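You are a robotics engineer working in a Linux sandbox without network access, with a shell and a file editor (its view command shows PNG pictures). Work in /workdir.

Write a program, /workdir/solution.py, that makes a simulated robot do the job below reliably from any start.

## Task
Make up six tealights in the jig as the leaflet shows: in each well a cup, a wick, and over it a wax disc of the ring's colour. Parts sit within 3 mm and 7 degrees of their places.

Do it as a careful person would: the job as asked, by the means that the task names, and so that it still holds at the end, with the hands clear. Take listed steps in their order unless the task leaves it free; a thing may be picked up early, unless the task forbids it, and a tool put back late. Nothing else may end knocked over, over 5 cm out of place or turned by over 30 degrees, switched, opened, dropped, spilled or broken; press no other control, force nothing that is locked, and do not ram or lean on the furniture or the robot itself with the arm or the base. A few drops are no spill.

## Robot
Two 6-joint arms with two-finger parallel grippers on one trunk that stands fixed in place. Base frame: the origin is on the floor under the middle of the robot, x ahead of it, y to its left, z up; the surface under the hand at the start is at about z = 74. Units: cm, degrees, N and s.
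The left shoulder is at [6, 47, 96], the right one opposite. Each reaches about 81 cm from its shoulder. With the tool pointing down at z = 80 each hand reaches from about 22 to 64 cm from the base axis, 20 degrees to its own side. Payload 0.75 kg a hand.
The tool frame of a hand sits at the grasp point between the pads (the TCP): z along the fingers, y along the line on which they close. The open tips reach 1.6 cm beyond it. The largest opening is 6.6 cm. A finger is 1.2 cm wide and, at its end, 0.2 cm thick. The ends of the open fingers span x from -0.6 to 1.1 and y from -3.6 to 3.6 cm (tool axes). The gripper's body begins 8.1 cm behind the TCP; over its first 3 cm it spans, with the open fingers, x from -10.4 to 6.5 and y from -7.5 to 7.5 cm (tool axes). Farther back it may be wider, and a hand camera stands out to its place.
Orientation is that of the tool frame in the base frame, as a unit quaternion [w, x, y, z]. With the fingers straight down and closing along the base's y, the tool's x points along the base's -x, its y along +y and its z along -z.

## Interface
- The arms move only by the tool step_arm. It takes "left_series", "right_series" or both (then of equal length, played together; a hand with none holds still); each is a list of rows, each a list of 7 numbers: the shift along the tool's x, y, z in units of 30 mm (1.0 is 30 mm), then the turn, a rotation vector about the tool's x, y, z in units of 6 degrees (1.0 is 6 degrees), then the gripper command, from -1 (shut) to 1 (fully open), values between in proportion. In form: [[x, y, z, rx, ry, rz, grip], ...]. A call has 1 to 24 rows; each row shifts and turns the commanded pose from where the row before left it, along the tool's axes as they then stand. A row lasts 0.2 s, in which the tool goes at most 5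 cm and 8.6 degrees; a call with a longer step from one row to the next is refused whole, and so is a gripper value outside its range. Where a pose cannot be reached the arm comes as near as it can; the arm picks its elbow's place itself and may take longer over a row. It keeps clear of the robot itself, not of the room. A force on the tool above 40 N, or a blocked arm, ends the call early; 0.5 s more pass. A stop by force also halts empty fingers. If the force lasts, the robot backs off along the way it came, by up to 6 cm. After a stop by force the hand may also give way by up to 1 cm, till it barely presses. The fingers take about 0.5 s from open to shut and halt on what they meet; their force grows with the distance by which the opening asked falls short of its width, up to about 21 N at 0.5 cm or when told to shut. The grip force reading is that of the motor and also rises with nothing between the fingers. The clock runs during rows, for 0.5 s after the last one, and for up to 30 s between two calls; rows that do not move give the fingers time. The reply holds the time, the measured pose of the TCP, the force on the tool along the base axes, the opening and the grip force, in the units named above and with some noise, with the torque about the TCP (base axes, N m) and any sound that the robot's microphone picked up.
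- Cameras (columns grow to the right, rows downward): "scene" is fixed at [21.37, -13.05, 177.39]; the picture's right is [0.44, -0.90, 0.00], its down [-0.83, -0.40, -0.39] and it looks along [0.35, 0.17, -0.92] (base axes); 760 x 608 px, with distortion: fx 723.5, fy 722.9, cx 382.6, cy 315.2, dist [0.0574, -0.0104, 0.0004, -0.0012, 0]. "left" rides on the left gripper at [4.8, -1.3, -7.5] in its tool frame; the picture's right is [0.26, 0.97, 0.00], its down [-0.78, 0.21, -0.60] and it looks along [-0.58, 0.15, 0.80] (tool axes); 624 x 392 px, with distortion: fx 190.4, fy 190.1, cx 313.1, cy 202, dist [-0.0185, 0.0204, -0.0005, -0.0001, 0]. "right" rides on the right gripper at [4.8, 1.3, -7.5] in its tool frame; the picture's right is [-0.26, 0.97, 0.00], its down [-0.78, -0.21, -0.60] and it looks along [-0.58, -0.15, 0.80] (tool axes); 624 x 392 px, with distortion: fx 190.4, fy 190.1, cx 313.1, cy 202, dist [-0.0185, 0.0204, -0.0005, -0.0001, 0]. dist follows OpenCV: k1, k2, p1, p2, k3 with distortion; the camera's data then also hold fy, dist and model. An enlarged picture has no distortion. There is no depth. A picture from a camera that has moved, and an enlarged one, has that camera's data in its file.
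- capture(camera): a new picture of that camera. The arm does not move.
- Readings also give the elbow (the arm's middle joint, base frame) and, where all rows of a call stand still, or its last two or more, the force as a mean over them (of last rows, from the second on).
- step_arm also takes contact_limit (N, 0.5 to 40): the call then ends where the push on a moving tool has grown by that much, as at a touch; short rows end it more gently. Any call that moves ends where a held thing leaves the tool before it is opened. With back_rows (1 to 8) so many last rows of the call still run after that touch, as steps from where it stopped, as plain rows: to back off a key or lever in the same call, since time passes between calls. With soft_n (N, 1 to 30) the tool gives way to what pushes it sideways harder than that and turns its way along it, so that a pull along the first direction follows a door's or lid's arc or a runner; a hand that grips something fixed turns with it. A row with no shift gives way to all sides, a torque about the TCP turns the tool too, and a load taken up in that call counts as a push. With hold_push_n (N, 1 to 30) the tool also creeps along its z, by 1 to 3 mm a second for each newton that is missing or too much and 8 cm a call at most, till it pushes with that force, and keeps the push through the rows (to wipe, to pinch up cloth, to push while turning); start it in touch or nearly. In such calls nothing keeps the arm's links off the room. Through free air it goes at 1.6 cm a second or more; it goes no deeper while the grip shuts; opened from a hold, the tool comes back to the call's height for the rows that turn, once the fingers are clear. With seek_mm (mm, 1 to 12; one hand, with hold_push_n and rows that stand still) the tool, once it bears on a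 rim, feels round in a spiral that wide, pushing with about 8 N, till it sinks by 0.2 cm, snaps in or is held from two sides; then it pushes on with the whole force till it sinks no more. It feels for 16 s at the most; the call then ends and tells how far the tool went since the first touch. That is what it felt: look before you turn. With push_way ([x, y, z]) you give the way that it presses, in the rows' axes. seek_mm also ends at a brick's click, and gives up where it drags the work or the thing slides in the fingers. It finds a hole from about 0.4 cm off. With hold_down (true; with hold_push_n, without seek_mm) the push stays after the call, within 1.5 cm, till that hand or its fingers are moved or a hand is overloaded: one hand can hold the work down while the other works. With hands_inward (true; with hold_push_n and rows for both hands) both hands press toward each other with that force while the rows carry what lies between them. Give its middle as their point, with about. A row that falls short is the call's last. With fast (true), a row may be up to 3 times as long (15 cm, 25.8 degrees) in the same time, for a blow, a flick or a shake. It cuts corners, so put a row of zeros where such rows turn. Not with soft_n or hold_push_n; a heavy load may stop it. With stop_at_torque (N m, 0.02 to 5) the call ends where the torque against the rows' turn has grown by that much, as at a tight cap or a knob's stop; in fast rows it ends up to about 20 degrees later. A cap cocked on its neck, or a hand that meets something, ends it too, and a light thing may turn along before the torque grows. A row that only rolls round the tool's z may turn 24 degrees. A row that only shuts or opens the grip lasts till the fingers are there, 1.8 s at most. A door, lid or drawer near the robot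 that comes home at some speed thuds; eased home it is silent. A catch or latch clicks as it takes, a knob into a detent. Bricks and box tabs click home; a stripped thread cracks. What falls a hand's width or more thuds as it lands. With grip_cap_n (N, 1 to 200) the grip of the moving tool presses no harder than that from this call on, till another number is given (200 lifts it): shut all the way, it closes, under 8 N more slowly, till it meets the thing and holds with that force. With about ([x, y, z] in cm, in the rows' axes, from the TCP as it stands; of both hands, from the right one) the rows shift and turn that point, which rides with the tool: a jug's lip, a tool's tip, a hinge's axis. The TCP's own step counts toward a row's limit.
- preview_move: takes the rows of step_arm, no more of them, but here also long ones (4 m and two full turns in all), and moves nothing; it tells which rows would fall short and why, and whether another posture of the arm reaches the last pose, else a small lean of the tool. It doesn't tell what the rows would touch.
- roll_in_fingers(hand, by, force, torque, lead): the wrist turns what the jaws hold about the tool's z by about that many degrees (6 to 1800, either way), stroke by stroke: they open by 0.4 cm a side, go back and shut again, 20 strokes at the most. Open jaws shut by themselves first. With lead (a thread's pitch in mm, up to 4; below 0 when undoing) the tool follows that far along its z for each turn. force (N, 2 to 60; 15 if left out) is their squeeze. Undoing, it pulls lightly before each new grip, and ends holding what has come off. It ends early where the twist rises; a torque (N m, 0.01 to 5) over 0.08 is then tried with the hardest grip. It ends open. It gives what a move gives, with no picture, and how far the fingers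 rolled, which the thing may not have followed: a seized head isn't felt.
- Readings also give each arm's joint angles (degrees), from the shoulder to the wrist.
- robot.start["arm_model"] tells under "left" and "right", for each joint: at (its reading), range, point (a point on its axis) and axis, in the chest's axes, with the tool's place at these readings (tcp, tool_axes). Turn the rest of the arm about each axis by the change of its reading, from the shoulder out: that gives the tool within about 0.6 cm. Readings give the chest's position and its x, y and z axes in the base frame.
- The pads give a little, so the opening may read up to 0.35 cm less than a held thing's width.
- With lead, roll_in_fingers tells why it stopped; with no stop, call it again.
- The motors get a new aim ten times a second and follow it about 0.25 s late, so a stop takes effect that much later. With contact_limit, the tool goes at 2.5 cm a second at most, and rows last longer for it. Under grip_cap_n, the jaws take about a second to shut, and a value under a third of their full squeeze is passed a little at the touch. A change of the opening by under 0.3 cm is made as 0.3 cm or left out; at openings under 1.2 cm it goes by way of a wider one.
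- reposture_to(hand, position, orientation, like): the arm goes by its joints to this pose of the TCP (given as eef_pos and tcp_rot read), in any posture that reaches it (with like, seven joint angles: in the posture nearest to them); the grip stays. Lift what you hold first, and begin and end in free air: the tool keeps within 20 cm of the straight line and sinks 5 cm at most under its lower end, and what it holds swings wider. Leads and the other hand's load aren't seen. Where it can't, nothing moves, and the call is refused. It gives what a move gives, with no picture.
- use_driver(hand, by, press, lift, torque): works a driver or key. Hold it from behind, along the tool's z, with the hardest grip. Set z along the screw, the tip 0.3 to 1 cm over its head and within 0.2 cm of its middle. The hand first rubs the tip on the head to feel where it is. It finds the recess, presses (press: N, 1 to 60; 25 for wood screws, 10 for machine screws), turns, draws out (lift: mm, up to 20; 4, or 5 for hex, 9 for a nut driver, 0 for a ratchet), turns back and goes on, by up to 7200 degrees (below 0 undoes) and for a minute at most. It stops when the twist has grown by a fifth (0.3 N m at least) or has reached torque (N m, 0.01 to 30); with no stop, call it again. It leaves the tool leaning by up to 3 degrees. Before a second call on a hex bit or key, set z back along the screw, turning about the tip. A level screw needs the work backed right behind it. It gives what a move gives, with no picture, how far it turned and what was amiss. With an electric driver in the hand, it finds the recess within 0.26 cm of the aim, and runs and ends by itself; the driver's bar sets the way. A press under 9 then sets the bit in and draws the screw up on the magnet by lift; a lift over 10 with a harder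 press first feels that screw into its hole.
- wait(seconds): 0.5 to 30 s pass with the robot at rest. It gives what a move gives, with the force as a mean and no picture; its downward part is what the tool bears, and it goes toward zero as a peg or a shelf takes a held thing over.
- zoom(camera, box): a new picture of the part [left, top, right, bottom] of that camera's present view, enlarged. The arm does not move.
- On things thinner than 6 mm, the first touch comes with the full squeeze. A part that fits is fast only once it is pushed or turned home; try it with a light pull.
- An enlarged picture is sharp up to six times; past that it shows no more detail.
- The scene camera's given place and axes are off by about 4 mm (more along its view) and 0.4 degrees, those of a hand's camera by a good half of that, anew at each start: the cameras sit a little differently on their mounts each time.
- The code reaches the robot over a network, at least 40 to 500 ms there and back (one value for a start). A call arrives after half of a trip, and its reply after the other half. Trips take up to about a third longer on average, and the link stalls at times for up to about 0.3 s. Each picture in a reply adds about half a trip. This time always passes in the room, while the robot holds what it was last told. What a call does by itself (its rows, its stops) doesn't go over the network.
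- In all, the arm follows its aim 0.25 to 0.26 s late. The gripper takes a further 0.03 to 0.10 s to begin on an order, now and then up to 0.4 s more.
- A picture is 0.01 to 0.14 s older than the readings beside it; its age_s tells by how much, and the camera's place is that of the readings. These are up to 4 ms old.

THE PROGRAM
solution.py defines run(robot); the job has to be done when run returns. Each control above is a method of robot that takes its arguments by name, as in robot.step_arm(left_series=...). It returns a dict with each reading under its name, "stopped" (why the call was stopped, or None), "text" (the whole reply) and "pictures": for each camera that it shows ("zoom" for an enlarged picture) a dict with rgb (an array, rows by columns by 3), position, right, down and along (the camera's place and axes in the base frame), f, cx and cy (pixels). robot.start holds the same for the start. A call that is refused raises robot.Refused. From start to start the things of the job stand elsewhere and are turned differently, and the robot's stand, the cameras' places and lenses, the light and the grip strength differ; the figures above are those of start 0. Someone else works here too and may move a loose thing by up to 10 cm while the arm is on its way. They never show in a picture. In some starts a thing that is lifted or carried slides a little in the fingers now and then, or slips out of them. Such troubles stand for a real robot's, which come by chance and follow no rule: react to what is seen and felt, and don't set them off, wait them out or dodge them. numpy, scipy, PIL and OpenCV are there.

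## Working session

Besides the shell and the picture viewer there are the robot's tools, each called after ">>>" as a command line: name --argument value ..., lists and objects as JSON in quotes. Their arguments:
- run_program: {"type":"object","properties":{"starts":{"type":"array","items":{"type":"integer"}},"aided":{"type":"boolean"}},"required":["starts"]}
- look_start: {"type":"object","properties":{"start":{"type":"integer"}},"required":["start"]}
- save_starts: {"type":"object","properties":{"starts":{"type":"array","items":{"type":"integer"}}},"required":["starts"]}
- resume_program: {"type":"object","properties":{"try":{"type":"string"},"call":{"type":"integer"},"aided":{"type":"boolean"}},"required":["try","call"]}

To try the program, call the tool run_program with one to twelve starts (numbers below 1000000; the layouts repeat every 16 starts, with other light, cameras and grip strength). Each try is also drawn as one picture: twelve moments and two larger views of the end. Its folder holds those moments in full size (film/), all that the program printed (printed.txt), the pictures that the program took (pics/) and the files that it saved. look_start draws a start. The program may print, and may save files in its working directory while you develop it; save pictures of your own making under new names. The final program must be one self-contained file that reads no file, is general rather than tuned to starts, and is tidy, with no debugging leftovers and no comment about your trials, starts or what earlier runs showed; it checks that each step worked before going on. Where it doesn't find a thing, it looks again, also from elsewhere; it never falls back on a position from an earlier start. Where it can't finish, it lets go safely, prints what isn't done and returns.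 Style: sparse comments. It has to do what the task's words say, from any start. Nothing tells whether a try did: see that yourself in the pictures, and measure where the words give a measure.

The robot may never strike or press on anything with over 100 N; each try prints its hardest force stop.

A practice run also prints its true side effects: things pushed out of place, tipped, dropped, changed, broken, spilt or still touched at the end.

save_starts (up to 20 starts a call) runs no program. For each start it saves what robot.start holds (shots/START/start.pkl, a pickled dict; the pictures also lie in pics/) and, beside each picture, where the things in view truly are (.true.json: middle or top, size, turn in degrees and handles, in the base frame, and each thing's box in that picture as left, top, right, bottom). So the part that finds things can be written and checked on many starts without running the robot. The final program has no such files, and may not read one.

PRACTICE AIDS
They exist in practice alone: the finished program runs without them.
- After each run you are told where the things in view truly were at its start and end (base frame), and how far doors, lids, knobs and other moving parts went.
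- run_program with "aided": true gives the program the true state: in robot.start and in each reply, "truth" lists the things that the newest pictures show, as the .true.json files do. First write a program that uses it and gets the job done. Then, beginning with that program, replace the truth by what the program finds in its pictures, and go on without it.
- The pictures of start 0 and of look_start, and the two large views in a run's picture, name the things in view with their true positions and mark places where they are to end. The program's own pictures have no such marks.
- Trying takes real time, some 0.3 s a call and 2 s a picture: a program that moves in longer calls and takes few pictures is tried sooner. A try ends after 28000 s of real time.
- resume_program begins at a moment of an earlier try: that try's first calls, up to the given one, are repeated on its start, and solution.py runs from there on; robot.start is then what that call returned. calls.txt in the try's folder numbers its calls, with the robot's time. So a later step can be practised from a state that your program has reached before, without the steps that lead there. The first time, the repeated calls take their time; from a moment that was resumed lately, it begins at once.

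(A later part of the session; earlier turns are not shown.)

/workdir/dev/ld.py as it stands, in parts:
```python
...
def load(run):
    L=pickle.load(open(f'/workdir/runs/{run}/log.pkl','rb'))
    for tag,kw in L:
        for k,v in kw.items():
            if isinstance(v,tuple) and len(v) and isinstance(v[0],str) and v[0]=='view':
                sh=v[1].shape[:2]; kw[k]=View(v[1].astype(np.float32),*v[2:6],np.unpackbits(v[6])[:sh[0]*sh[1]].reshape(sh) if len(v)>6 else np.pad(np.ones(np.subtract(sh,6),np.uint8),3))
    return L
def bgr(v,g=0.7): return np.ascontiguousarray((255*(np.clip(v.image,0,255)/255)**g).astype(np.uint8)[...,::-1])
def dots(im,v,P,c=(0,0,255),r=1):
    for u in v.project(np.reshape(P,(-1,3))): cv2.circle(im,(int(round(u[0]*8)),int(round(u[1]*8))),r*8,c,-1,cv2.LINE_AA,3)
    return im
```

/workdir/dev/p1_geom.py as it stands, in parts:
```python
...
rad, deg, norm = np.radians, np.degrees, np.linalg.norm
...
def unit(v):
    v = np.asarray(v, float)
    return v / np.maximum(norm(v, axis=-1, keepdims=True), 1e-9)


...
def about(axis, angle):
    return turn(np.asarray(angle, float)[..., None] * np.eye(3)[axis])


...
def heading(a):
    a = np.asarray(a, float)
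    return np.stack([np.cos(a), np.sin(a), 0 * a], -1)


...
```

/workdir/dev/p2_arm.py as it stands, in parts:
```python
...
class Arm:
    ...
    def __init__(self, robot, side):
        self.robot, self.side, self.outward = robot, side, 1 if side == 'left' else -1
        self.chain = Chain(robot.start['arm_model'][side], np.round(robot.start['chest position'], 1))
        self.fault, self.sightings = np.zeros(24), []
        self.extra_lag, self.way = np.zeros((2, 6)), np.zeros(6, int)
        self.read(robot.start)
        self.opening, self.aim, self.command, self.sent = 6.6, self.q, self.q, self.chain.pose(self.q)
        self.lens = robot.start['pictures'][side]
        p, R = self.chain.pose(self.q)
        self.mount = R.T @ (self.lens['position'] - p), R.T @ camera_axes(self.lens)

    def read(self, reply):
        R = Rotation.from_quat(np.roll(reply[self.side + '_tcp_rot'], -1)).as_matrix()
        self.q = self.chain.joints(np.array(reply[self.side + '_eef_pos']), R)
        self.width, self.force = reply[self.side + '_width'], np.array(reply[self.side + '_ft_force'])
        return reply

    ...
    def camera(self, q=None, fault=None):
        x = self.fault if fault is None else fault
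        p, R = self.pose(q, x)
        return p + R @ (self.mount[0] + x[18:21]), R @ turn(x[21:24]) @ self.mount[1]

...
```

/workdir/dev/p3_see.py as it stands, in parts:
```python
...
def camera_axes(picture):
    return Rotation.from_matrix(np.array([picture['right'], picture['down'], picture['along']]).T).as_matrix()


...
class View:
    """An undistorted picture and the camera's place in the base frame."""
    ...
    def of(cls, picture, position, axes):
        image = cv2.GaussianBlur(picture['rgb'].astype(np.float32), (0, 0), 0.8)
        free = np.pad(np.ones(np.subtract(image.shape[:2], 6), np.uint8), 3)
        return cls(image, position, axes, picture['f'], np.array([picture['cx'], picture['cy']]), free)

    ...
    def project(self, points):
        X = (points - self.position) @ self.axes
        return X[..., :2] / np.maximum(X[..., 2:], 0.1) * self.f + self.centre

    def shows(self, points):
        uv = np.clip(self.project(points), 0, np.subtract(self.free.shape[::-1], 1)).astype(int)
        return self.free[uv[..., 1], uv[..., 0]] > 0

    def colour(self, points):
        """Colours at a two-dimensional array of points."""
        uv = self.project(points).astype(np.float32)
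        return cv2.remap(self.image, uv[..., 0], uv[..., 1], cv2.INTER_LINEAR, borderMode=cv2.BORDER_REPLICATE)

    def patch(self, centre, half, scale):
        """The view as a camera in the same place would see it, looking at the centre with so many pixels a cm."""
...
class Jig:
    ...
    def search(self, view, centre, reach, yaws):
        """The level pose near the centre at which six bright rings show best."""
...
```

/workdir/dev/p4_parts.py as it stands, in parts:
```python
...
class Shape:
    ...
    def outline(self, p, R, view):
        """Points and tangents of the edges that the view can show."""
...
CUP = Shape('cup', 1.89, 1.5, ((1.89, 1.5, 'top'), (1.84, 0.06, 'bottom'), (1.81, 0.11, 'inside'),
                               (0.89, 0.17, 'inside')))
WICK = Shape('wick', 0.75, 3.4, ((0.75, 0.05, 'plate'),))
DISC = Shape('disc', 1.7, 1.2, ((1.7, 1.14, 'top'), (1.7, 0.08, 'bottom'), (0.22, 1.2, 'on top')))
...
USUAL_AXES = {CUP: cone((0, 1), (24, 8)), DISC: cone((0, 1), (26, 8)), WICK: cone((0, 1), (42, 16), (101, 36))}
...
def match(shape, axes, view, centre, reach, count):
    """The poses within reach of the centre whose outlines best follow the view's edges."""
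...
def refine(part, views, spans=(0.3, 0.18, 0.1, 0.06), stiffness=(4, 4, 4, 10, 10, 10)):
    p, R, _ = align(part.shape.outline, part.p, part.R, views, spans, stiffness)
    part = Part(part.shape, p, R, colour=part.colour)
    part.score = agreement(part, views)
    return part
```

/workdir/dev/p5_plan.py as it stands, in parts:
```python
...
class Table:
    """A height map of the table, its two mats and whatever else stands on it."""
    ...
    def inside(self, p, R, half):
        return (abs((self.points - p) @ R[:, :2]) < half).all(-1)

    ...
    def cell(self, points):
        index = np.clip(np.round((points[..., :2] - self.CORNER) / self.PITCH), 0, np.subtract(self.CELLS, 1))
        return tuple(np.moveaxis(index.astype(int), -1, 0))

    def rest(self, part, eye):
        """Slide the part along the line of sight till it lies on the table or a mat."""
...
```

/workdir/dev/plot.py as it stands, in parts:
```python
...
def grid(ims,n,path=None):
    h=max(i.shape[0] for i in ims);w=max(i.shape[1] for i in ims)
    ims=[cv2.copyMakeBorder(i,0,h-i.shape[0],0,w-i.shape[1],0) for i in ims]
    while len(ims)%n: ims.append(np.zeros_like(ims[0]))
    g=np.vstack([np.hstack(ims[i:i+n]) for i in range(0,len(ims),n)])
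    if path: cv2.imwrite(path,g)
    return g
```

```bash
cd /workdir && cat dev/ld.py dev/dbg.py dev/plot.py dev/e7.py dev/e10.py /tmp/m.py; ls shots shots/0 shots/0/pics
```

```text
import pickle,sys,glob,time,numpy as np,cv2
sys.path.insert(0,'/workdir/dev')
from plot import *
import os
for f in ('p1_geom','p2_arm','p3_see','p4_parts','p5_plan'):
    if os.path.exists(f'/workdir/dev/{f}.py'): exec(compile(open(f'/workdir/dev/{f}.py').read(),f+'.py','exec'))
np.set_printoptions(precision=2,suppress=True,linewidth=220)
def load(run):
    L=pickle.load(open(f'/workdir/runs/{run}/log.pkl','rb'))
    for tag,kw in L:
        for k,v in kw.items():
            if isinstance(v,tuple) and len(v) and isinstance(v[0],str) and v[0]=='view':
                sh=v[1].shape[:2]; kw[k]=View(v[1].astype(np.float32),*v[2:6],np.unpackbits(v[6])[:sh[0]*sh[1]].reshape(sh) if len(v)>6 else np.pad(np.ones(np.subtract(sh,6),np.uint8),3))
    return L
def bgr(v,g=0.7): return np.ascontiguousarray((255*(np.clip(v.image,0,255)/255)**g).astype(np.uint8)[...,::-1])
def dots(im,v,P,c=(0,0,255),r=1):
    for u in v.project(np.reshape(P,(-1,3))): cv2.circle(im,(int(round(u[0]*8)),int(round(u[1]*8))),r*8,c,-1,cv2.LINE_AA,3)
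    return im


# ---- development only
import pickle, time, json
np.set_printoptions(precision=2, suppress=True, linewidth=200)
LOG = []
def keep(tag, **kw):
    for k, v in kw.items():
        if isinstance(v, View): kw[k] = ('view', np.clip(v.image + .5, 0, 255).astype(np.uint8), v.position, v.axes, v.f, v.centre, np.packbits(v.free))
    LOG.append((tag, kw))
def dump():
    pickle.dump(LOG, open('log.pkl', 'wb'))
import numpy as np, cv2
COL=[(200,60,0),(0,0,220),(0,150,0),(150,0,150),(0,150,200),(80,80,80)]
def panel(series,title='',w=500,h=300,lines=True):
    im=np.full((h,w,3),255,np.uint8)
    X=np.concatenate([np.asarray(s[0],float) for s in series]);Y=np.concatenate([np.asarray(s[1],float) for s in series])
    x0,x1,y0,y1=X.min(),X.max()+1e-9,Y.min(),Y.max()+1e-9
    f=lambda x,y:(int(45+(x-x0)/(x1-x0)*(w-55)),int(h-20-(y-y0)/(y1-y0)*(h-40)))
    for v in np.linspace(y0,y1,5):
        cv2.line(im,f(x0,v),f(x1,v),(225,225,225)); cv2.putText(im,'%.2f'%v,(0,f(x0,v)[1]+4),0,0.38,(0,0,0))
    for v in np.linspace(x0,x1,5):
        cv2.line(im,f(v,y0),f(v,y1),(225,225,225)); cv2.putText(im,'%.2f'%v,(f(v,y0)[0]-25,h-5),0,0.38,(0,0,0))
    for k,s in enumerate(series):
        P=[f(x,y) for x,y in zip(s[0],s[1])]
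        for i,p in enumerate(P):
            cv2.circle(im,p,2,COL[k%6],-1)
            if i and lines: cv2.line(im,P[i-1],p,COL[k%6],1,cv2.LINE_AA)
    cv2.putText(im,title,(50,13),0,0.45,(0,0,0))
    return im
def grid(ims,n,path=None):
    h=max(i.shape[0] for i in ims);w=max(i.shape[1] for i in ims)
    ims=[cv2.copyMakeBorder(i,0,h-i.shape[0],0,w-i.shape[1],0) for i in ims]
    while len(ims)%n: ims.append(np.zeros_like(ims[0]))
    g=np.vstack([np.hstack(ims[i:i+n]) for i in range(0,len(ims),n)])
    if path: cv2.imwrite(path,g)
    return g
def truth_of(robot):
    r=robot.capture(camera='scene'); return r.get('truth')
def sight(arm, jig, wide):
    v=arm.look(None if wide else jig.bounds(1.5))
    p,R=jig.p,jig.R
    if wide:
        p,R,s=jig.search(v,jig.p,4,jig.yaw+rad(np.arange(-8,9)))
        p,R,q=jig.fit([v],p,R,(0.8,0.6,0.4,0.25,0.12,0.06,0.04))
    else: p,R,q=jig.fit([v],p,R)
    spin=jig.R@R.T
    print(arm.side,'sight %.2f'%q,p-jig.p,deg(rotvec(spin)),'miss',(arm.pose()[0]-arm.pose(arm.aim)[0]))
    keep('sight',side=arm.side,v=v,q=arm.q,p=p,R=R,jp=jig.p,jR=jig.R,score=q)
    if q>0.4:
        arm.sightings.append((arm.q,jig.p+spin@(v.position-p),spin@v.axes)); arm.calibrate()
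def run(robot):
  try:
    arms=[Arm(robot,'left'),Arm(robot,'right')]; scene=Scene(robot); jig=Jig()
    for a in arms:
        a.sync(); print('sync',deg(a.command-a.q)); a.come_round(); a.park(); print('lag',deg(a.command-a.q))
    T=truth_of(robot); keep('truth',T=T)
    v=scene.look(cube(np.array([52,0,76.]),np.array([22,24,0])))
    t=time.time(); p,R,s=jig.search(v,np.array([50,0,0.]),18,rad(np.arange(0,180,1.5))); print('search',p,s,time.time()-t)
    jig.p,jig.R=p,R
    v=scene.look(jig.bounds(1)); p,R,q=jig.fit([v],p,R); print('fit',p,deg(rotvec(R)),q, T[0]['centre'],T[0]['yaw'])
    keep('scenejig',v=v,p=p,R=R)
    jig.p,jig.R=p,R
    jig.p,jig.R=np.r_[p[:2],jig.TOP],about(2,jig.yaw); scene.shift((p,R),(jig.p,jig.R))
    keep('overview',v=scene.look(cube(np.array([52,0,75.]),np.array([24,52,0]))))
    for y in (-36,-16,16,36):
        for x in (48,62): keep('tile',v=scene.look(cube(np.array([x,y,75.]),np.array([9,12,1.5]))))
    for a in arms:
        d=jig.p-a.chain.shoulder; b=np.arctan2(d[1],d[0]); r=np.hypot(*d[:2])
        for k,(db,dr,z,lx,ly,roll) in enumerate([(0,-2,88,0,0,0),(0,-6,86,0,-20,0),(3,-3,85,0,0,50),(-3,-3,85,0,0,-50),(4,-4,85,20,-10,10),(-4,-4,85,-20,-10,-10),(0,-10,84,0,-40,0),(0,-2,86,0,0,100),(0,-2,86,0,0,-100),(0,-4,83,0,-10,0)]):
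            rr=r+dr; ly=min(ly,-max(0,rr-56)*3.2)
            a.travel(*a.chain.cartesian(np.array([b+rad(db),rr,z,rad(lx),rad(ly),rad(roll)])),80)
            sight(a,jig,k<2)
        x=a.fault; print('fault',deg(x[:12]),x[12:15],deg(x[15:18]),x[18:21],deg(x[21:])); keep('fault',side=a.side,x=x,s=a.sightings,mount=a.mount)
        print('lag',deg(a.lag))
        for t in T[1:]:
            c=np.array(t['centre'])+jig.p-T[0]['centre']-1.1*UP
            if (t['centre'][1]>T[0]['centre'][1])!=(a.side=='left'): continue
            d=c-a.chain.shoulder; b=np.arctan2(d[1],d[0]); r=np.hypot(*d[:2])
            for db,dr,dz in ((2.5,-3,8),(0,-0.5,5.5)):
                ly=-max(0,r+dr-56)*3.0
                p,R=a.chain.cartesian(np.array([b+rad(db),r+dr,c[2]+dz+max(0,-ly-30)*.1,0,rad(ly),0]))
                a.travel(p,R,82); e0=a.pose()[0]-p
                ok=a.settle(p,R,0.08); 
                keep('part',side=a.side,t=t,c=c,v=a.look(cube(c,2.2)),q=a.q,e0=e0,e1=a.pose()[0]-p,ok=ok,tool=a.pose(),width=a.width)
        a.park()
  finally: dump()
def run(robot):
    A=[Arm(robot,'left'),Arm(robot,'right')]
    for a in A: a.sync(); a.park()
    a=A[0]; q0=a.q
    for sg in (1,-1):
        for k in range(3): a.read(robot.step_arm(left_series=[[0,0,0,0,0,sg*0.04/6,1]]*24))
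        print('roll',deg(a.q-q0))
    rs=np.random.RandomState(0); n=[0]; send=Arm.send
    def counted(s,*x,**k): n[0]+=1; return send(s,*x,**k)
    Arm.send=counted
    for a in A:
        for k in range(12):
            r=rs.uniform(46,62) if k<9 else rs.uniform(64,71)
            p,R=a.chain.cartesian(np.array([-a.outward*rad(rs.uniform(55,62)),r,84,0,-rad(max(r-55,0)*3),rad(rs.uniform(-40,40))]))
            a.travel(p+3*UP,R,88); e=a.pose()[0]-p-3*UP
            a.move(p,R,1.0); e0=a.pose()[0]-p
            n[0]=0; ok=a.settle(p,0.04,0.12,12); m=n[0]; e1=a.pose()[0]-p
            q=a.q; step=np.array([0,-0.7/r,0,0,0,0]); a.follow(q+step*eased(2),learn=False)
            ideal=a.pose(q+step*(a.q-q)[1]/step[1])[0]
            print(a.side[0],'%.0f'%r,10*e,10*e0,ok,m,10*e1,'dive',10*(a.pose()[0]-ideal),'%.2f'%((a.q-q)[1]/step[1]))
        print(deg(a.extra_lag)); a.park()
exec(open('/workdir/dev/ld.py').read())
import json
ims=[]; stats=[]
def shp(n): return CUP if 'cup' in n else WICK if 'wick' in n else DISC
for s in (2,3,7,9,11,13):
    pics=pickle.load(open(f'runs/008_start{s}/log.pkl','rb'))[1]
    T=json.load(open(glob.glob(f'shots/{s}/pics/*scene*.true.json')[0]))['things']
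    ov=View.of(pics[1],pics[1]['position'],camera_axes(pics[1])); jig=Jig()
    p,R,sc=jig.search(ov,np.array([50,0,0.]),18,rad(np.arange(0,180,1.5))); jig.p,jig.R=p,R
    t=time.time(); tab=Table(ov,jig); t1=time.time()-t
    im=ov.colour(tab.points).astype(np.uint8)[...,::-1].copy()
    for lev,c in ((74.5,(0,255,255)),(76,(255,0,0))): cv2.drawContours(im,cv2.findContours((tab.fixed>lev).astype(np.uint8),cv2.RETR_LIST,cv2.CHAIN_APPROX_NONE)[0],-1,c,1)
    parts=[]; t=time.time(); k=2
    for y in (-44,-20,4,28):
        for x in (38,55):
            d=pics[k]; k+=1; v=View.of(d,d['position'],camera_axes(d)); c=np.array([x+8.5,y+12,75.5])
            for S in (CUP,WICK,DISC):
                for f in match(S,USUAL_AXES[S],v,c,13,8):
                    if f.score<0.15: continue
                    c0=f.score; f=tab.rest(f,v.position)
                    if f.p[0]>72 or tab.inside(jig.p,jig.R,jig.HALF)[tab.cell(f.p)] or tab.fixed[tab.cell(f.p)]>76: continue
                    f=tab.rest(refine(f,[v],stiffness=(4,4,400,30,30,30)),v.position); f.c0=c0; parts.append(f)
    parts.sort(key=lambda f:-f.score); kept=[]
    for f in parts:
        if all(norm((f.middle-g.middle)[:2])>(1.2 if f.shape is WICK and g.shape is WICK else 2.2) for g in kept): kept.append(f)
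    out=[]
    for f in kept[:22]:
        m=min(T[1:],key=lambda t:norm(np.array(t['centre'])-f.middle)); e=norm(np.array(m['centre'])-f.middle)
        out.append('%s%.2f/%.2f%s'%(f.shape.name[0],f.score,f.c0,('(%+.0f)'%(f.tilt-m['tilt']) if abs(f.tilt-m['tilt'])>9 else '') if e<1.8 and shp(m['name']) is f.shape else '!' if e<1.8 else '?'))
        col={CUP:(255,0,255),WICK:(0,255,0),DISC:(255,255,0)}[f.shape]; i,j=tab.cell(f.middle); cv2.circle(im,(int(j),int(i)),12,col,1+(f in kept[:0]))
    print(s,'%.1f %.1f'%(t1,time.time()-t),' '.join(out))
    ims.append(im[::-1,::-1])
grid(ims,3,'/tmp/a.png')
shots:
0
1
10
11
12
13
14
15
2
3
4
5
6
7
8
9

shots/0:
pics
start.pkl

shots/0/pics:
000_left.json
000_left.png
000_left.true.json
000_right.json
000_right.png
000_right.true.json
000_scene.json
000_scene.png
000_scene.true.json
```

View /workdir/start0/pics/000_scene.png

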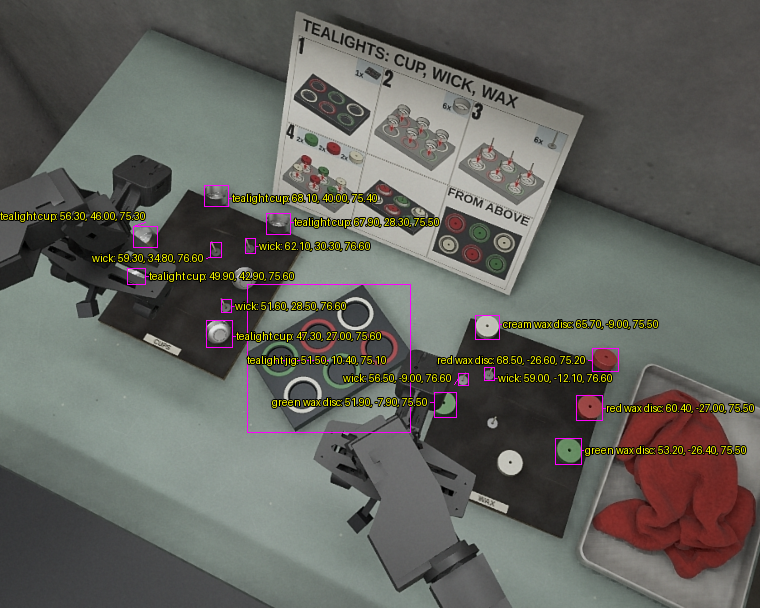

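```bash
cd /workdir && cat > /tmp/top.py <<'E'
exec(open('/workdir/dev/ld.py').read())
import json
ims=[]
for s in range(16):
    st=pickle.load(open(f'shots/{s}/start.pkl','rb')); d=st['pictures']['scene']
    T=json.load(open(glob.glob(f'shots/{s}/pics/*scene*.true.json')[0]))['things']
    v=View.of(d,np.array(d['position']),camera_axes(d))
    g=np.indices((250,400)).transpose(1,2,0)*0.24
    P=np.dstack([78-g[...,0],48-g[...,1],np.full(g.shape[:2],75.2)])
    im=v.colour(P); im=(255*(np.clip(im/np.percentile(im,99),0,1))**0.7).astype(np.uint8)[...,::-1].copy()
    f=lambda x,y:(int((48-y)/.24),int((78-x)/.24))
    j=T[0]; R=about(2,rad(j['yaw']))
    for c,col in ((j['centre'],(0,255,255)),([34,0,0],(255,0,0))):
        cs=[np.array(c)+R@np.array([a*10.2,b*6.9,0]) for a,b in ((1,1),(1,-1),(-1,-1),(-1,1))]
        cv2.polylines(im,[np.array([f(*c[:2]) for c in cs])],True,col,1)
    for t in T[1:]:
        if t.get('tilt',0)>10: cv2.putText(im,'%d'%t['tilt'],f(*t['centre'][:2]),0,0.4,(0,0,255) if 'wick' in t['name'] else (255,255,0))
    cv2.putText(im,str(s),(5,245),0,0.6,(255,255,255),2)
    ims.append(im)
print(T[0],T[1])
grid(ims,4,'/tmp/a.png')
E
python3 /tmp/top.py
```

```text
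{'name': 'tealight jig', 'centre': [48.3, 9.3, 75.1], 'size': [20.4, 13.8, 2.2], 'yaw': 10.0, 'tilt': 0, 'foot_top_z': [74.0, 76.2], 'box': [291, 247, 447, 415]} {'name': 'tealight cup', 'centre': [48.8, 39.9, 75.6], 'size': [3.7, 3.7, 1.5], 'yaw': 113.0, 'tilt': 0, 'foot_top_z': [74.9, 76.4], 'box': [153, 408, 169, 424]}
```

View /tmp/a.png

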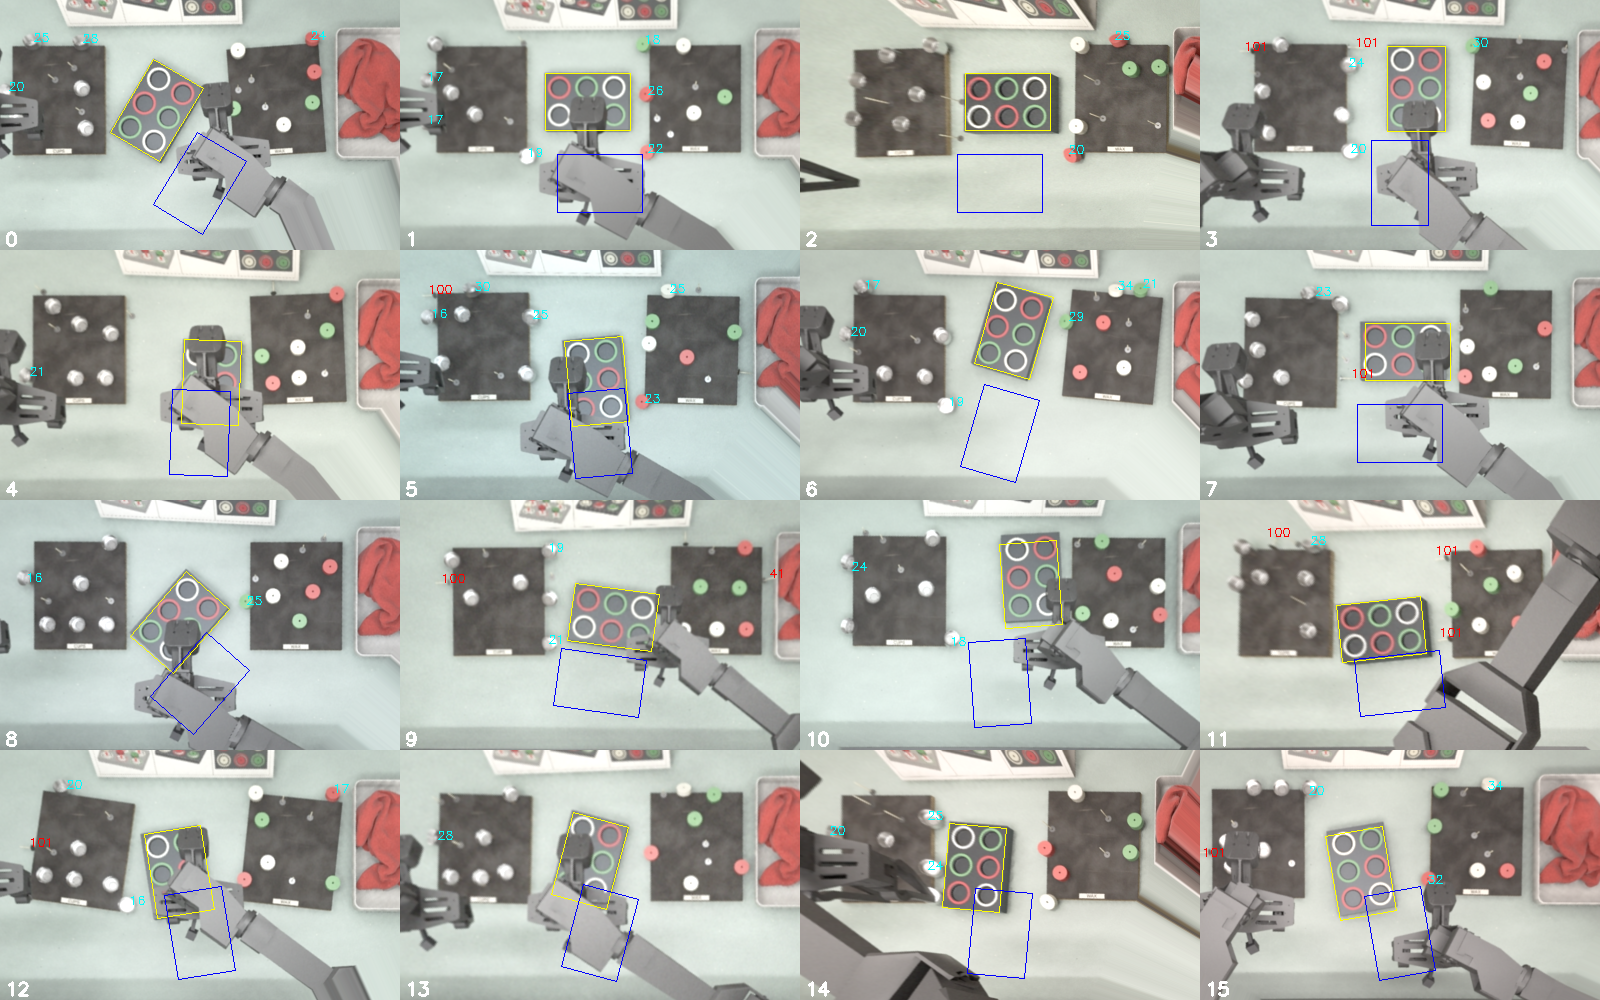

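```bash
cd /workdir && cat > /tmp/crops.py <<'E'
exec(open('/workdir/dev/ld.py').read())
import json
ims=[]
for s in (2,3,7,9,11,13):
    pics=pickle.load(open(f'runs/008_start{s}/log.pkl','rb'))[1]
    T=json.load(open(glob.glob(f'shots/{s}/pics/*scene*.true.json')[0]))['things']
    V=[View.of(d,d['position'],camera_axes(d)) for d in pics[2:]]
    row=[]
    for t in sorted(T[1:],key=lambda t:('wick' not in t['name'],'cup' not in t['name'],-t['tilt'])):
        c=np.array(t['centre']); v=min(V,key=lambda v:norm(v.project(c)/v.image.shape[1::-1]-.5))
        p=v.patch(c,3.0,18); im=bgr(p,0.8); cv2.putText(im,'%s%d'%(t['name'][0],t['tilt']),(2,10),0,.35,(0,255,255)); row.append(im)
    row=row[:13]
    while len(row)<13: row.append(row[0]*0)
    ims+=row
    print(s,V[0].position,V[0].f, V[0].f/norm(V[0].position-[50,0,75]))
grid(ims,13,'/tmp/a.png')
E
python3 /tmp/crops.py
```

```text
2 [ 29.4  -77.81 135.22] 2277.7 22.65812500101779
3 [ 29.78 -23.92 180.53] 2027.7 18.420247958239372
7 [ 24.42 -18.6  174.85] 2011.9 19.208646509079298
9 [  5.88  -0.33 232.53] 4777.4 29.203116746634173
11 [  3.77 -75.08 162.41] 2328.5 18.754622106379138
13 [ 28.24 -22.28 176.22] 1849.9 17.4679190532772
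```

View /tmp/a.png

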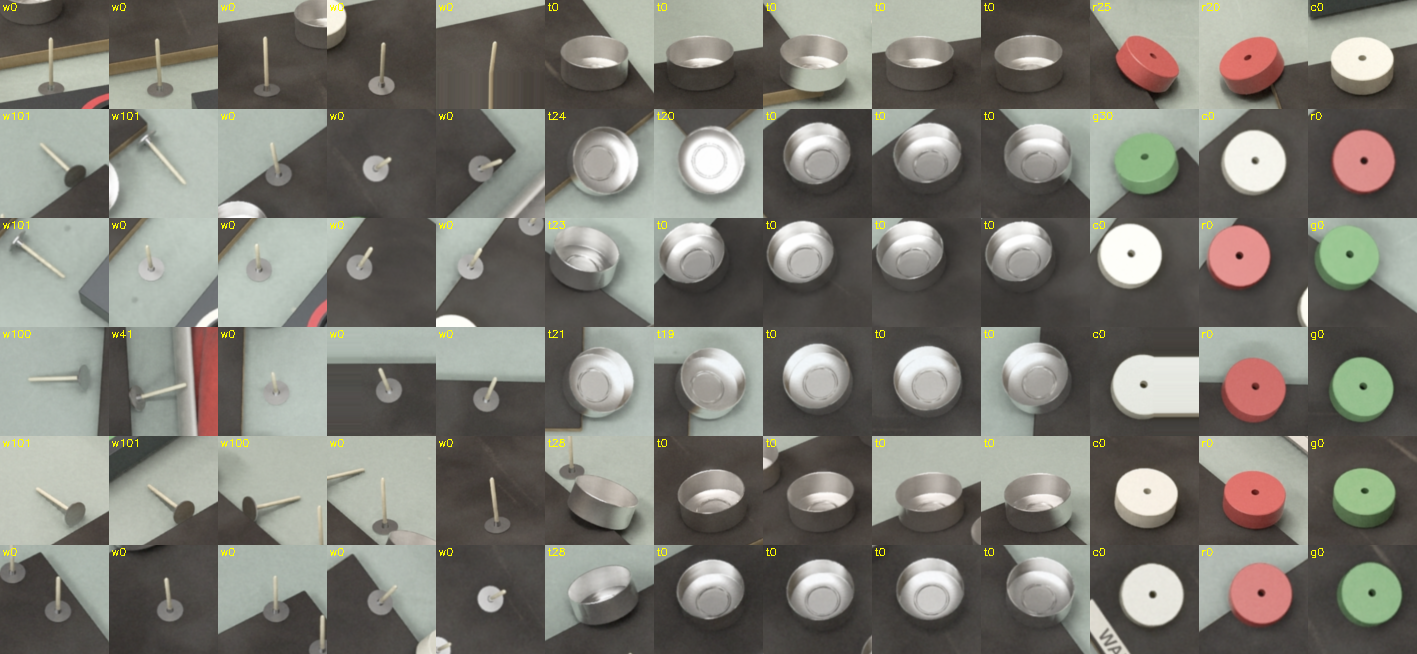

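```bash
cd /workdir && cat >> dev/p4_parts.py <<'E'


def face(part, view):
    """Log colours over the end of a cup or disc that is turned to the camera."""
    end = part.middle + np.sign(part.axis @ (view.position - part.middle)) * part.axis * part.shape.height / 2
    points = end + np.linspace(0.55, 1.35, 4)[:, None, None] * (heading(np.arange(16) * np.pi / 8) @ part.R.T)
    return np.log(view.colour(points) + 5)[view.shows(points)]


def plausible(part, view):
    """Whether the colours fit: a stem is a pale yellow ridge, wax is even, a cup is uneven and grey."""
    if part.shape is WICK:
        side = unit(np.cross(part.axis, view.position - part.p))
        points = part.p + np.linspace(1, 3.2, 12)[:, None, None] * part.axis
        points = points + np.array([[-0.32], [0.32], [-0.06], [0], [0.06]]) * side
        colours = np.log(view.colour(points) + 5)
        red, yellow = colours[..., 0], colours[..., 0] - colours[..., 2]
        ridge = (red[:, 2:].max(1) > red[:, :2].max(1) - 0.06) & (
            (yellow[:, 2:].max(1) > yellow[:, :2].max(1) + 0.025) | (red[:, 2:].max(1) > red[:, :2].max(1) + 0.5))
        return np.mean(ridge & view.shows(points[:, 3])) > 0.4
    colours = face(part, view)
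    if len(colours) < 16:
        return False
    spread = np.subtract(*np.percentile(colours[:, 1], (88, 12)))
    return spread < 0.07 if part.shape is DISC else spread > 0.05 and np.ptp(np.median(colours, 0)) < 0.3
E
cat > /tmp/m.py <<'E'
exec(open('/workdir/dev/ld.py').read())
import json
def shp(n): return CUP if 'cup' in n else WICK if 'wick' in n else DISC
for s in (2,3,7,9,11,13):
    pics=pickle.load(open(f'runs/008_start{s}/log.pkl','rb'))[1]
    T=json.load(open(glob.glob(f'shots/{s}/pics/*scene*.true.json')[0]))['things']
    ov=View.of(pics[1],pics[1]['position'],camera_axes(pics[1])); jig=Jig()
    p,R,sc=jig.search(ov,np.array([50,0,0.]),18,rad(np.arange(0,180,1.5))); jig.p,jig.R=p,R
    tab=Table(ov,jig)
    parts=[]; t=time.time(); k=2
    for y in (-44,-20,4,28):
        for x in (38,55):
            d=pics[k]; k+=1; v=View.of(d,d['position'],camera_axes(d)); c=np.array([x+8.5,y+12,75.5])
            for S in (CUP,WICK,DISC):
                for f in match(S,USUAL_AXES[S],v,c,13,40 if S is WICK else 12):
                    if f.score<0.15: continue
                    c0=f.score; f=tab.rest(f,v.position)
                    if f.p[0]>72 or tab.inside(jig.p,jig.R,jig.HALF)[tab.cell(f.p)] or tab.fixed[tab.cell(f.p)]>76 or not plausible(f,v): continue
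                    f=tab.rest(refine(f,[v],stiffness=(4,4,400,30,30,30)),v.position); f.c0=c0; 
                    if plausible(f,v): 
                        parts.append(f)
                        if S is not WICK: cc=face(f,v); f.c0=np.subtract(*np.percentile(cc[:, 1], (88, 12))); f.rg=np.median(cc[:,0]-cc[:,1])
    parts.sort(key=lambda f:-f.score); kept=[]
    for f in parts:
        if all(norm((f.middle-g.middle)[:2])>(1.2 if f.shape is WICK and g.shape is WICK else 2.2) for g in kept): kept.append(f)
    print(s,'%.1f'%(time.time()-t))
    for S in (CUP,WICK,DISC):
        out=[]
        for f in [f for f in kept if f.shape is S][:9]:
            m=min(T[1:],key=lambda t:norm(np.array(t['centre'])-f.middle)); e=norm(np.array(m['centre'])-f.middle)
            out.append('%.2f/%.2f%s%s'%(f.score,f.c0,'[%.2f]'%f.rg if S is DISC else '',('(%+.0f)'%(f.tilt-m['tilt']) if abs(f.tilt-m['tilt'])>9 else '') if e<1.8 and shp(m['name']) is f.shape else '!' if e<1.8 else '?'))
        print('  ',S.name,' '.join(out))
E
python3 /tmp/m.py
```

```text
2 11.2
   cup 0.71/0.64? 0.70/0.41 0.69/0.44 0.69/0.58 0.64/0.40 0.63/0.54 0.55/0.13? 0.54/0.22? 0.53/0.06?
   wick 0.84/0.58 0.83/0.41 0.81/0.63? 0.77/0.49 0.76/0.61 0.76/0.60? 0.66/0.57 0.60/0.43? 0.52/0.35?
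   disc 0.90/0.02[-0.27] 0.90/0.02[-0.28] 0.89/0.05[0.81] 0.85/0.05[0.84] 0.85/0.01[0.02]? 0.57/0.03[-0.04]? 0.53/0.07[0.05]? 0.53/0.02[0.02](+23) 0.37/0.05[0.04]?
3 10.5
   cup 0.75/0.15 0.74/0.32? 0.71/0.58 0.70/0.55 0.68/0.64 0.66/0.64 0.21/0.20? 0.19/0.08? 0.19/0.86!
   wick 0.71/0.52 0.68/0.49 0.67/0.52 0.67/0.54 0.67/0.41? 0.48/0.40? 0.47/0.38? 0.32/0.27?
   disc 0.94/0.01[0.01]? 0.93/0.01[0.01](+16) 0.93/0.02[0.72] 0.93/0.03[0.52](+10) 0.93/0.02[-0.26] 0.85/0.02[-0.32] 0.25/0.06[-0.07]? 0.14/0.05[-0.07]? 0.12/0.03[-0.07]?
7 10.3
   cup 0.76/0.61 0.73/0.49 0.71/0.68 0.69/0.61? 0.64/0.60 0.44/1.04 0.21/0.06? 0.20/0.23? 0.18/0.16?
   wick 0.79/0.53 0.77/0.50? 0.68/0.58? 0.65/0.38 0.58/0.44 0.47/0.39? 0.47/0.41? 0.42/0.41 0.39/0.29?
   disc 0.94/0.00[-0.00] 0.94/0.01[0.01]? 0.93/0.02[0.72] 0.92/0.02[-0.27] 0.92/0.02[0.54] 0.85/0.01[-0.30] 0.27/0.06[0.04]? 0.21/0.05[0.07]? 0.18/0.05[0.03]?
9 10.4
   cup 0.70/0.42 0.69/0.39 0.65/0.54 0.65/0.41 0.63/0.49? 0.58/0.57 0.32/0.21! 0.27/0.20? 0.24/0.22?
   wick 0.77/0.54 0.75/0.57 0.73/0.59? 0.72/0.64 0.46/0.39? 0.41/0.38? 0.39/0.41? 0.34/0.31
   disc 0.93/0.02[-0.00]? 0.93/0.02[-0.29] 0.92/0.02[0.66] 0.92/0.03[0.74] 0.90/0.02[-0.01](+17) 0.89/0.02[-0.29] 0.24/0.05[-0.06]? 0.21/0.06[-0.07]? 0.21/0.05[-0.07]?
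11 10.3
   cup 0.74/0.77? 0.72/0.75 0.70/0.71 0.64/0.70 0.61/0.13 0.59/0.71 0.32/1.13? 0.26/0.23? 0.25/0.18?
   wick 0.82/0.63 0.80/0.67? 0.73/0.57 0.70/0.60? 0.65/0.60 0.64/0.57 0.43/0.33?
   disc 0.93/0.01[0.04] 0.93/0.02[0.04]? 0.92/0.03[0.74] 0.91/0.02[-0.27] 0.90/0.03[0.79] 0.86/0.01[-0.27] 0.24/0.02[-0.04]?
13 10.6
   cup 0.73/0.59? 0.72/0.37 0.71/0.61 0.68/0.49 0.62/0.25 0.62/0.60 0.25/0.11? 0.21/0.18? 0.16/0.16?
   wick 0.81/0.64 0.80/0.65 0.75/0.50 0.71/0.52 0.43/0.37?
   disc 0.94/0.02[0.01](+11) 0.92/0.02[-0.28] 0.91/0.03[0.58] 0.91/0.04[0.62] 0.88/0.02[-0.30] 0.85/0.02[0.01]? 0.17/0.05[-0.07]? 0.16/0.07[0.04]?
```

```bash
cd /workdir && cat > /tmp/w.py <<'E'
exec(open('/workdir/dev/ld.py').read())
import json
def feats(part,view):
    side = unit(np.cross(part.axis, view.position - part.p))
    points = part.p + np.linspace(1, 3.2, 12)[:, None, None] * part.axis
    points = points + np.array([[-0.28], [0.28], [-0.06], [0], [0.06]]) * side
    colours = np.log(view.colour(points) + 5)
    red, yellow = colours[..., 0], colours[..., :2].mean(-1) - colours[..., 2]
    return np.median(red[:, 2:].max(1) - red[:, :2].max(1)),np.median(yellow[:, 2:].mean(1) - yellow[:, :2].max(1)),np.median(yellow[:,2:].mean(1))
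ims=[]
for s in (2,3,7,9,11,13):
    pics=pickle.load(open(f'runs/008_start{s}/log.pkl','rb'))[1]
    T=json.load(open(glob.glob(f'shots/{s}/pics/*scene*.true.json')[0]))['things']
    ov=View.of(pics[1],pics[1]['position'],camera_axes(pics[1])); jig=Jig()
    p,R,sc=jig.search(ov,np.array([50,0,0.]),18,rad(np.arange(0,180,1.5))); jig.p,jig.R=p,R
    tab=Table(ov,jig)
    parts=[]; k=2
    for y in (-44,-20,4,28):
        for x in (38,55):
            d=pics[k]; k+=1; v=View.of(d,d['position'],camera_axes(d)); c=np.array([x+8.5,y+12,75.5])
            for f in match(WICK,USUAL_AXES[WICK],v,c,13,40):
                    if f.score<0.15: continue
                    c0=f.score; f=tab.rest(f,v.position)
                    if f.p[0]>72 or tab.inside(jig.p,jig.R,jig.HALF)[tab.cell(f.p)] or tab.fixed[tab.cell(f.p)]>76: continue
                    f=tab.rest(refine(f,[v],stiffness=(4,4,400,30,30,30)),v.position); f.c0=c0; f.f=feats(f,v); f.v=v
                    if f.f[0]>-0.15 and f.f[1]>0.005 or f.f[0]>0.4: parts.append(f)
    parts.sort(key=lambda f:-f.score); kept=[]
    for f in parts:
        if all(norm((f.middle-g.middle)[:2])>1.2 for g in kept): kept.append(f)
    row=[]
    for f in kept[:11]:
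        p=f.v.patch(f.middle,3.2,20); im=bgr(p,0.8); dots(im,p,f.shape.outline(f.p,f.R,p)[0],r=0)
        cv2.putText(im,'%.2f %.2f t%d'%(f.score,f.c0,f.tilt),(2,10),0,.35,(0,255,255)); cv2.putText(im,'%.2f %.3f %.2f'%f.f,(2,124),0,.35,(0,255,255)); row.append(im)
    while len(row)<11: row.append(row[0]*0)
    ims+=row
grid(ims,11,'/tmp/a.png')
E
python3 /tmp/w.py
```

```text
(no output)
```

View /tmp/a.png

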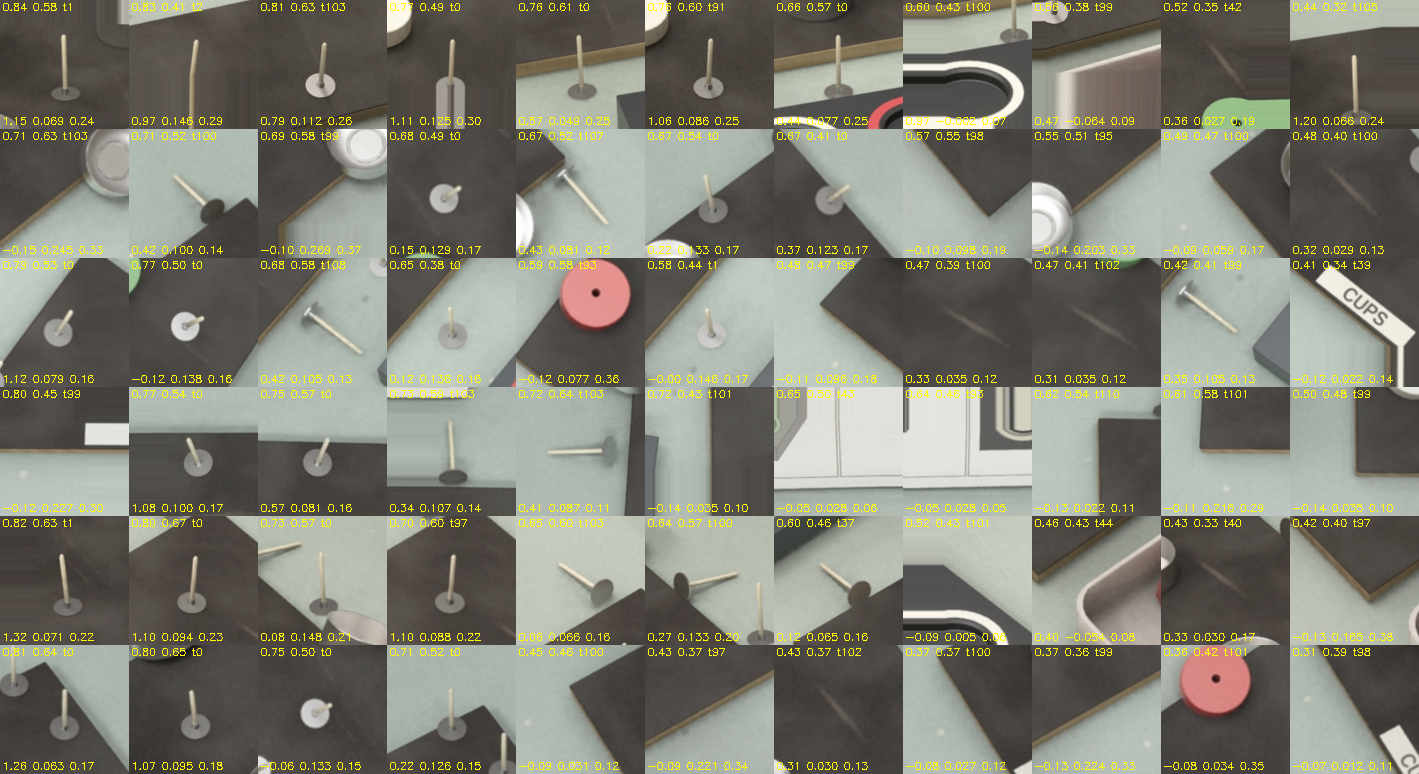

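```bash
cd /workdir && cat > /tmp/l.py <<'E'
exec(open('/workdir/dev/ld.py').read())
ims=[]
for s in (2,11,9,3):
    pics=pickle.load(open(f'runs/008_start{s}/log.pkl','rb'))[1]
    d=pics[0]; v=View.of(d,np.array(d['position']),camera_axes(d)); ims.append(bgr(v,0.8))
    print(s,v.position,v.f,v.centre)
grid(ims,2,'/tmp/a.png')
E
python3 /tmp/l.py
```

```text
2 [ 29.4  -77.81 135.22] 726.6 [382.6 315.2]
11 [  3.77 -75.08 162.41] 663.6 [382.6 315.2]
9 [  5.88  -0.33 232.53] 827.0 [382.6 315.2]
3 [ 29.78 -23.92 180.53] 647.0 [382.6 315.2]
```

View /tmp/a.png

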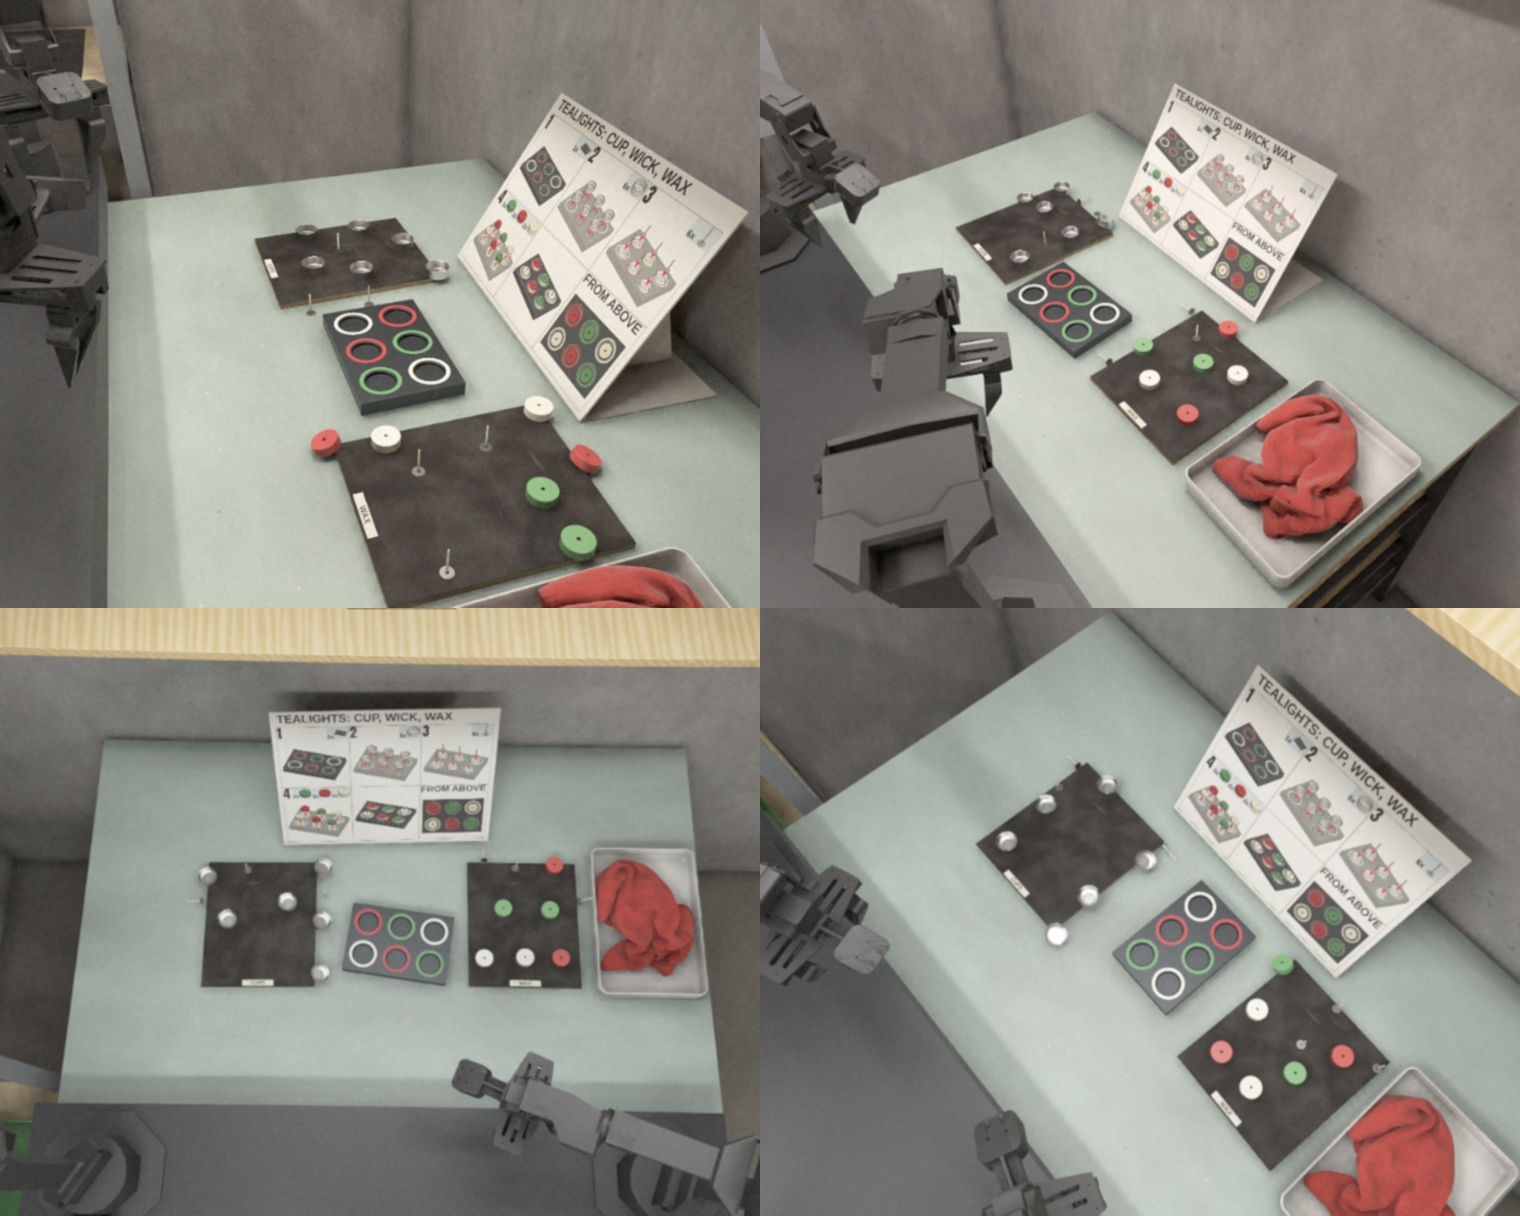

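```bash
cd /workdir && cat > /tmp/l2.py <<'E'
exec(open('/workdir/dev/ld.py').read())
def V(s):
    d=pickle.load(open(f'runs/008_start{s}/log.pkl','rb'))[1][0]; return View.of(d,np.array(d['position']),camera_axes(d))
def ray(v,u): return v.axes@np.r_[(np.array(u)-v.centre)/v.f,1]
def on(v,u,z): r=ray(v,u); return v.position+r*(z-v.position[2])/r[2]
for s,b,t in ((2,[(457,258),(582,420)],[(561,94),(747,213)]),(11,[(359,216),(496,322)],[(414,85),(577,175)])):
    v=V(s); B=[on(v,u,74.3) for u in b]; e=unit(B[1]-B[0])
    for k in range(2):
        r=ray(v,t[k]); P=v.position+r*((B[k]-v.position)@e)/(r@e); print(s,B[k],P,deg(np.arctan2(np.hypot(*(P-B[k])[:2]),(P-B[k])[2])))
v=V(11); print('edge',on(v,(160,335),74),on(v,(310,600),74))
v=V(2); print('edge',on(v,(108,300),74),on(v,(108,600),74))
v=V(9); print('edge',on(v,(100,496),74),on(v,(400,501),74))
d=pickle.load(open(f'runs/008_start11/log.pkl','rb'))[1]
v=View.of(d[2],d[2]['position'],camera_axes(d[2])); ims=[bgr(v)]
d=pickle.load(open(f'runs/008_start9/log.pkl','rb'))[1]
for k in (2,3):
    v=View.of(d[k],d[k]['position'],camera_axes(d[k])); ims.append(bgr(v))
grid(ims,3,'/tmp/a.png')
E
python3 /tmp/l2.py
```

```text
2 [72.   19.62 74.3 ] [ 87.32  19.6  100.42] 30.38556351404385
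2 [ 71.95 -21.71  74.3 ] [ 87.31 -21.73 100.11] 30.75445100796272
11 [71.38 21.72 74.3 ] [86.18 22.1  99.99] 29.940749002367763
11 [ 72.44 -19.93  74.3 ] [ 87.3  -19.55 100.02] 30.015388456257195
edge [21.76 15.1  74.  ] [ 17.37 -41.6   74.  ]
edge [16.17 23.67 74.  ] [ 16.56 -30.57  74.  ]
edge [18.29 52.86 74.  ] [17.8  -3.51 74.  ]
```

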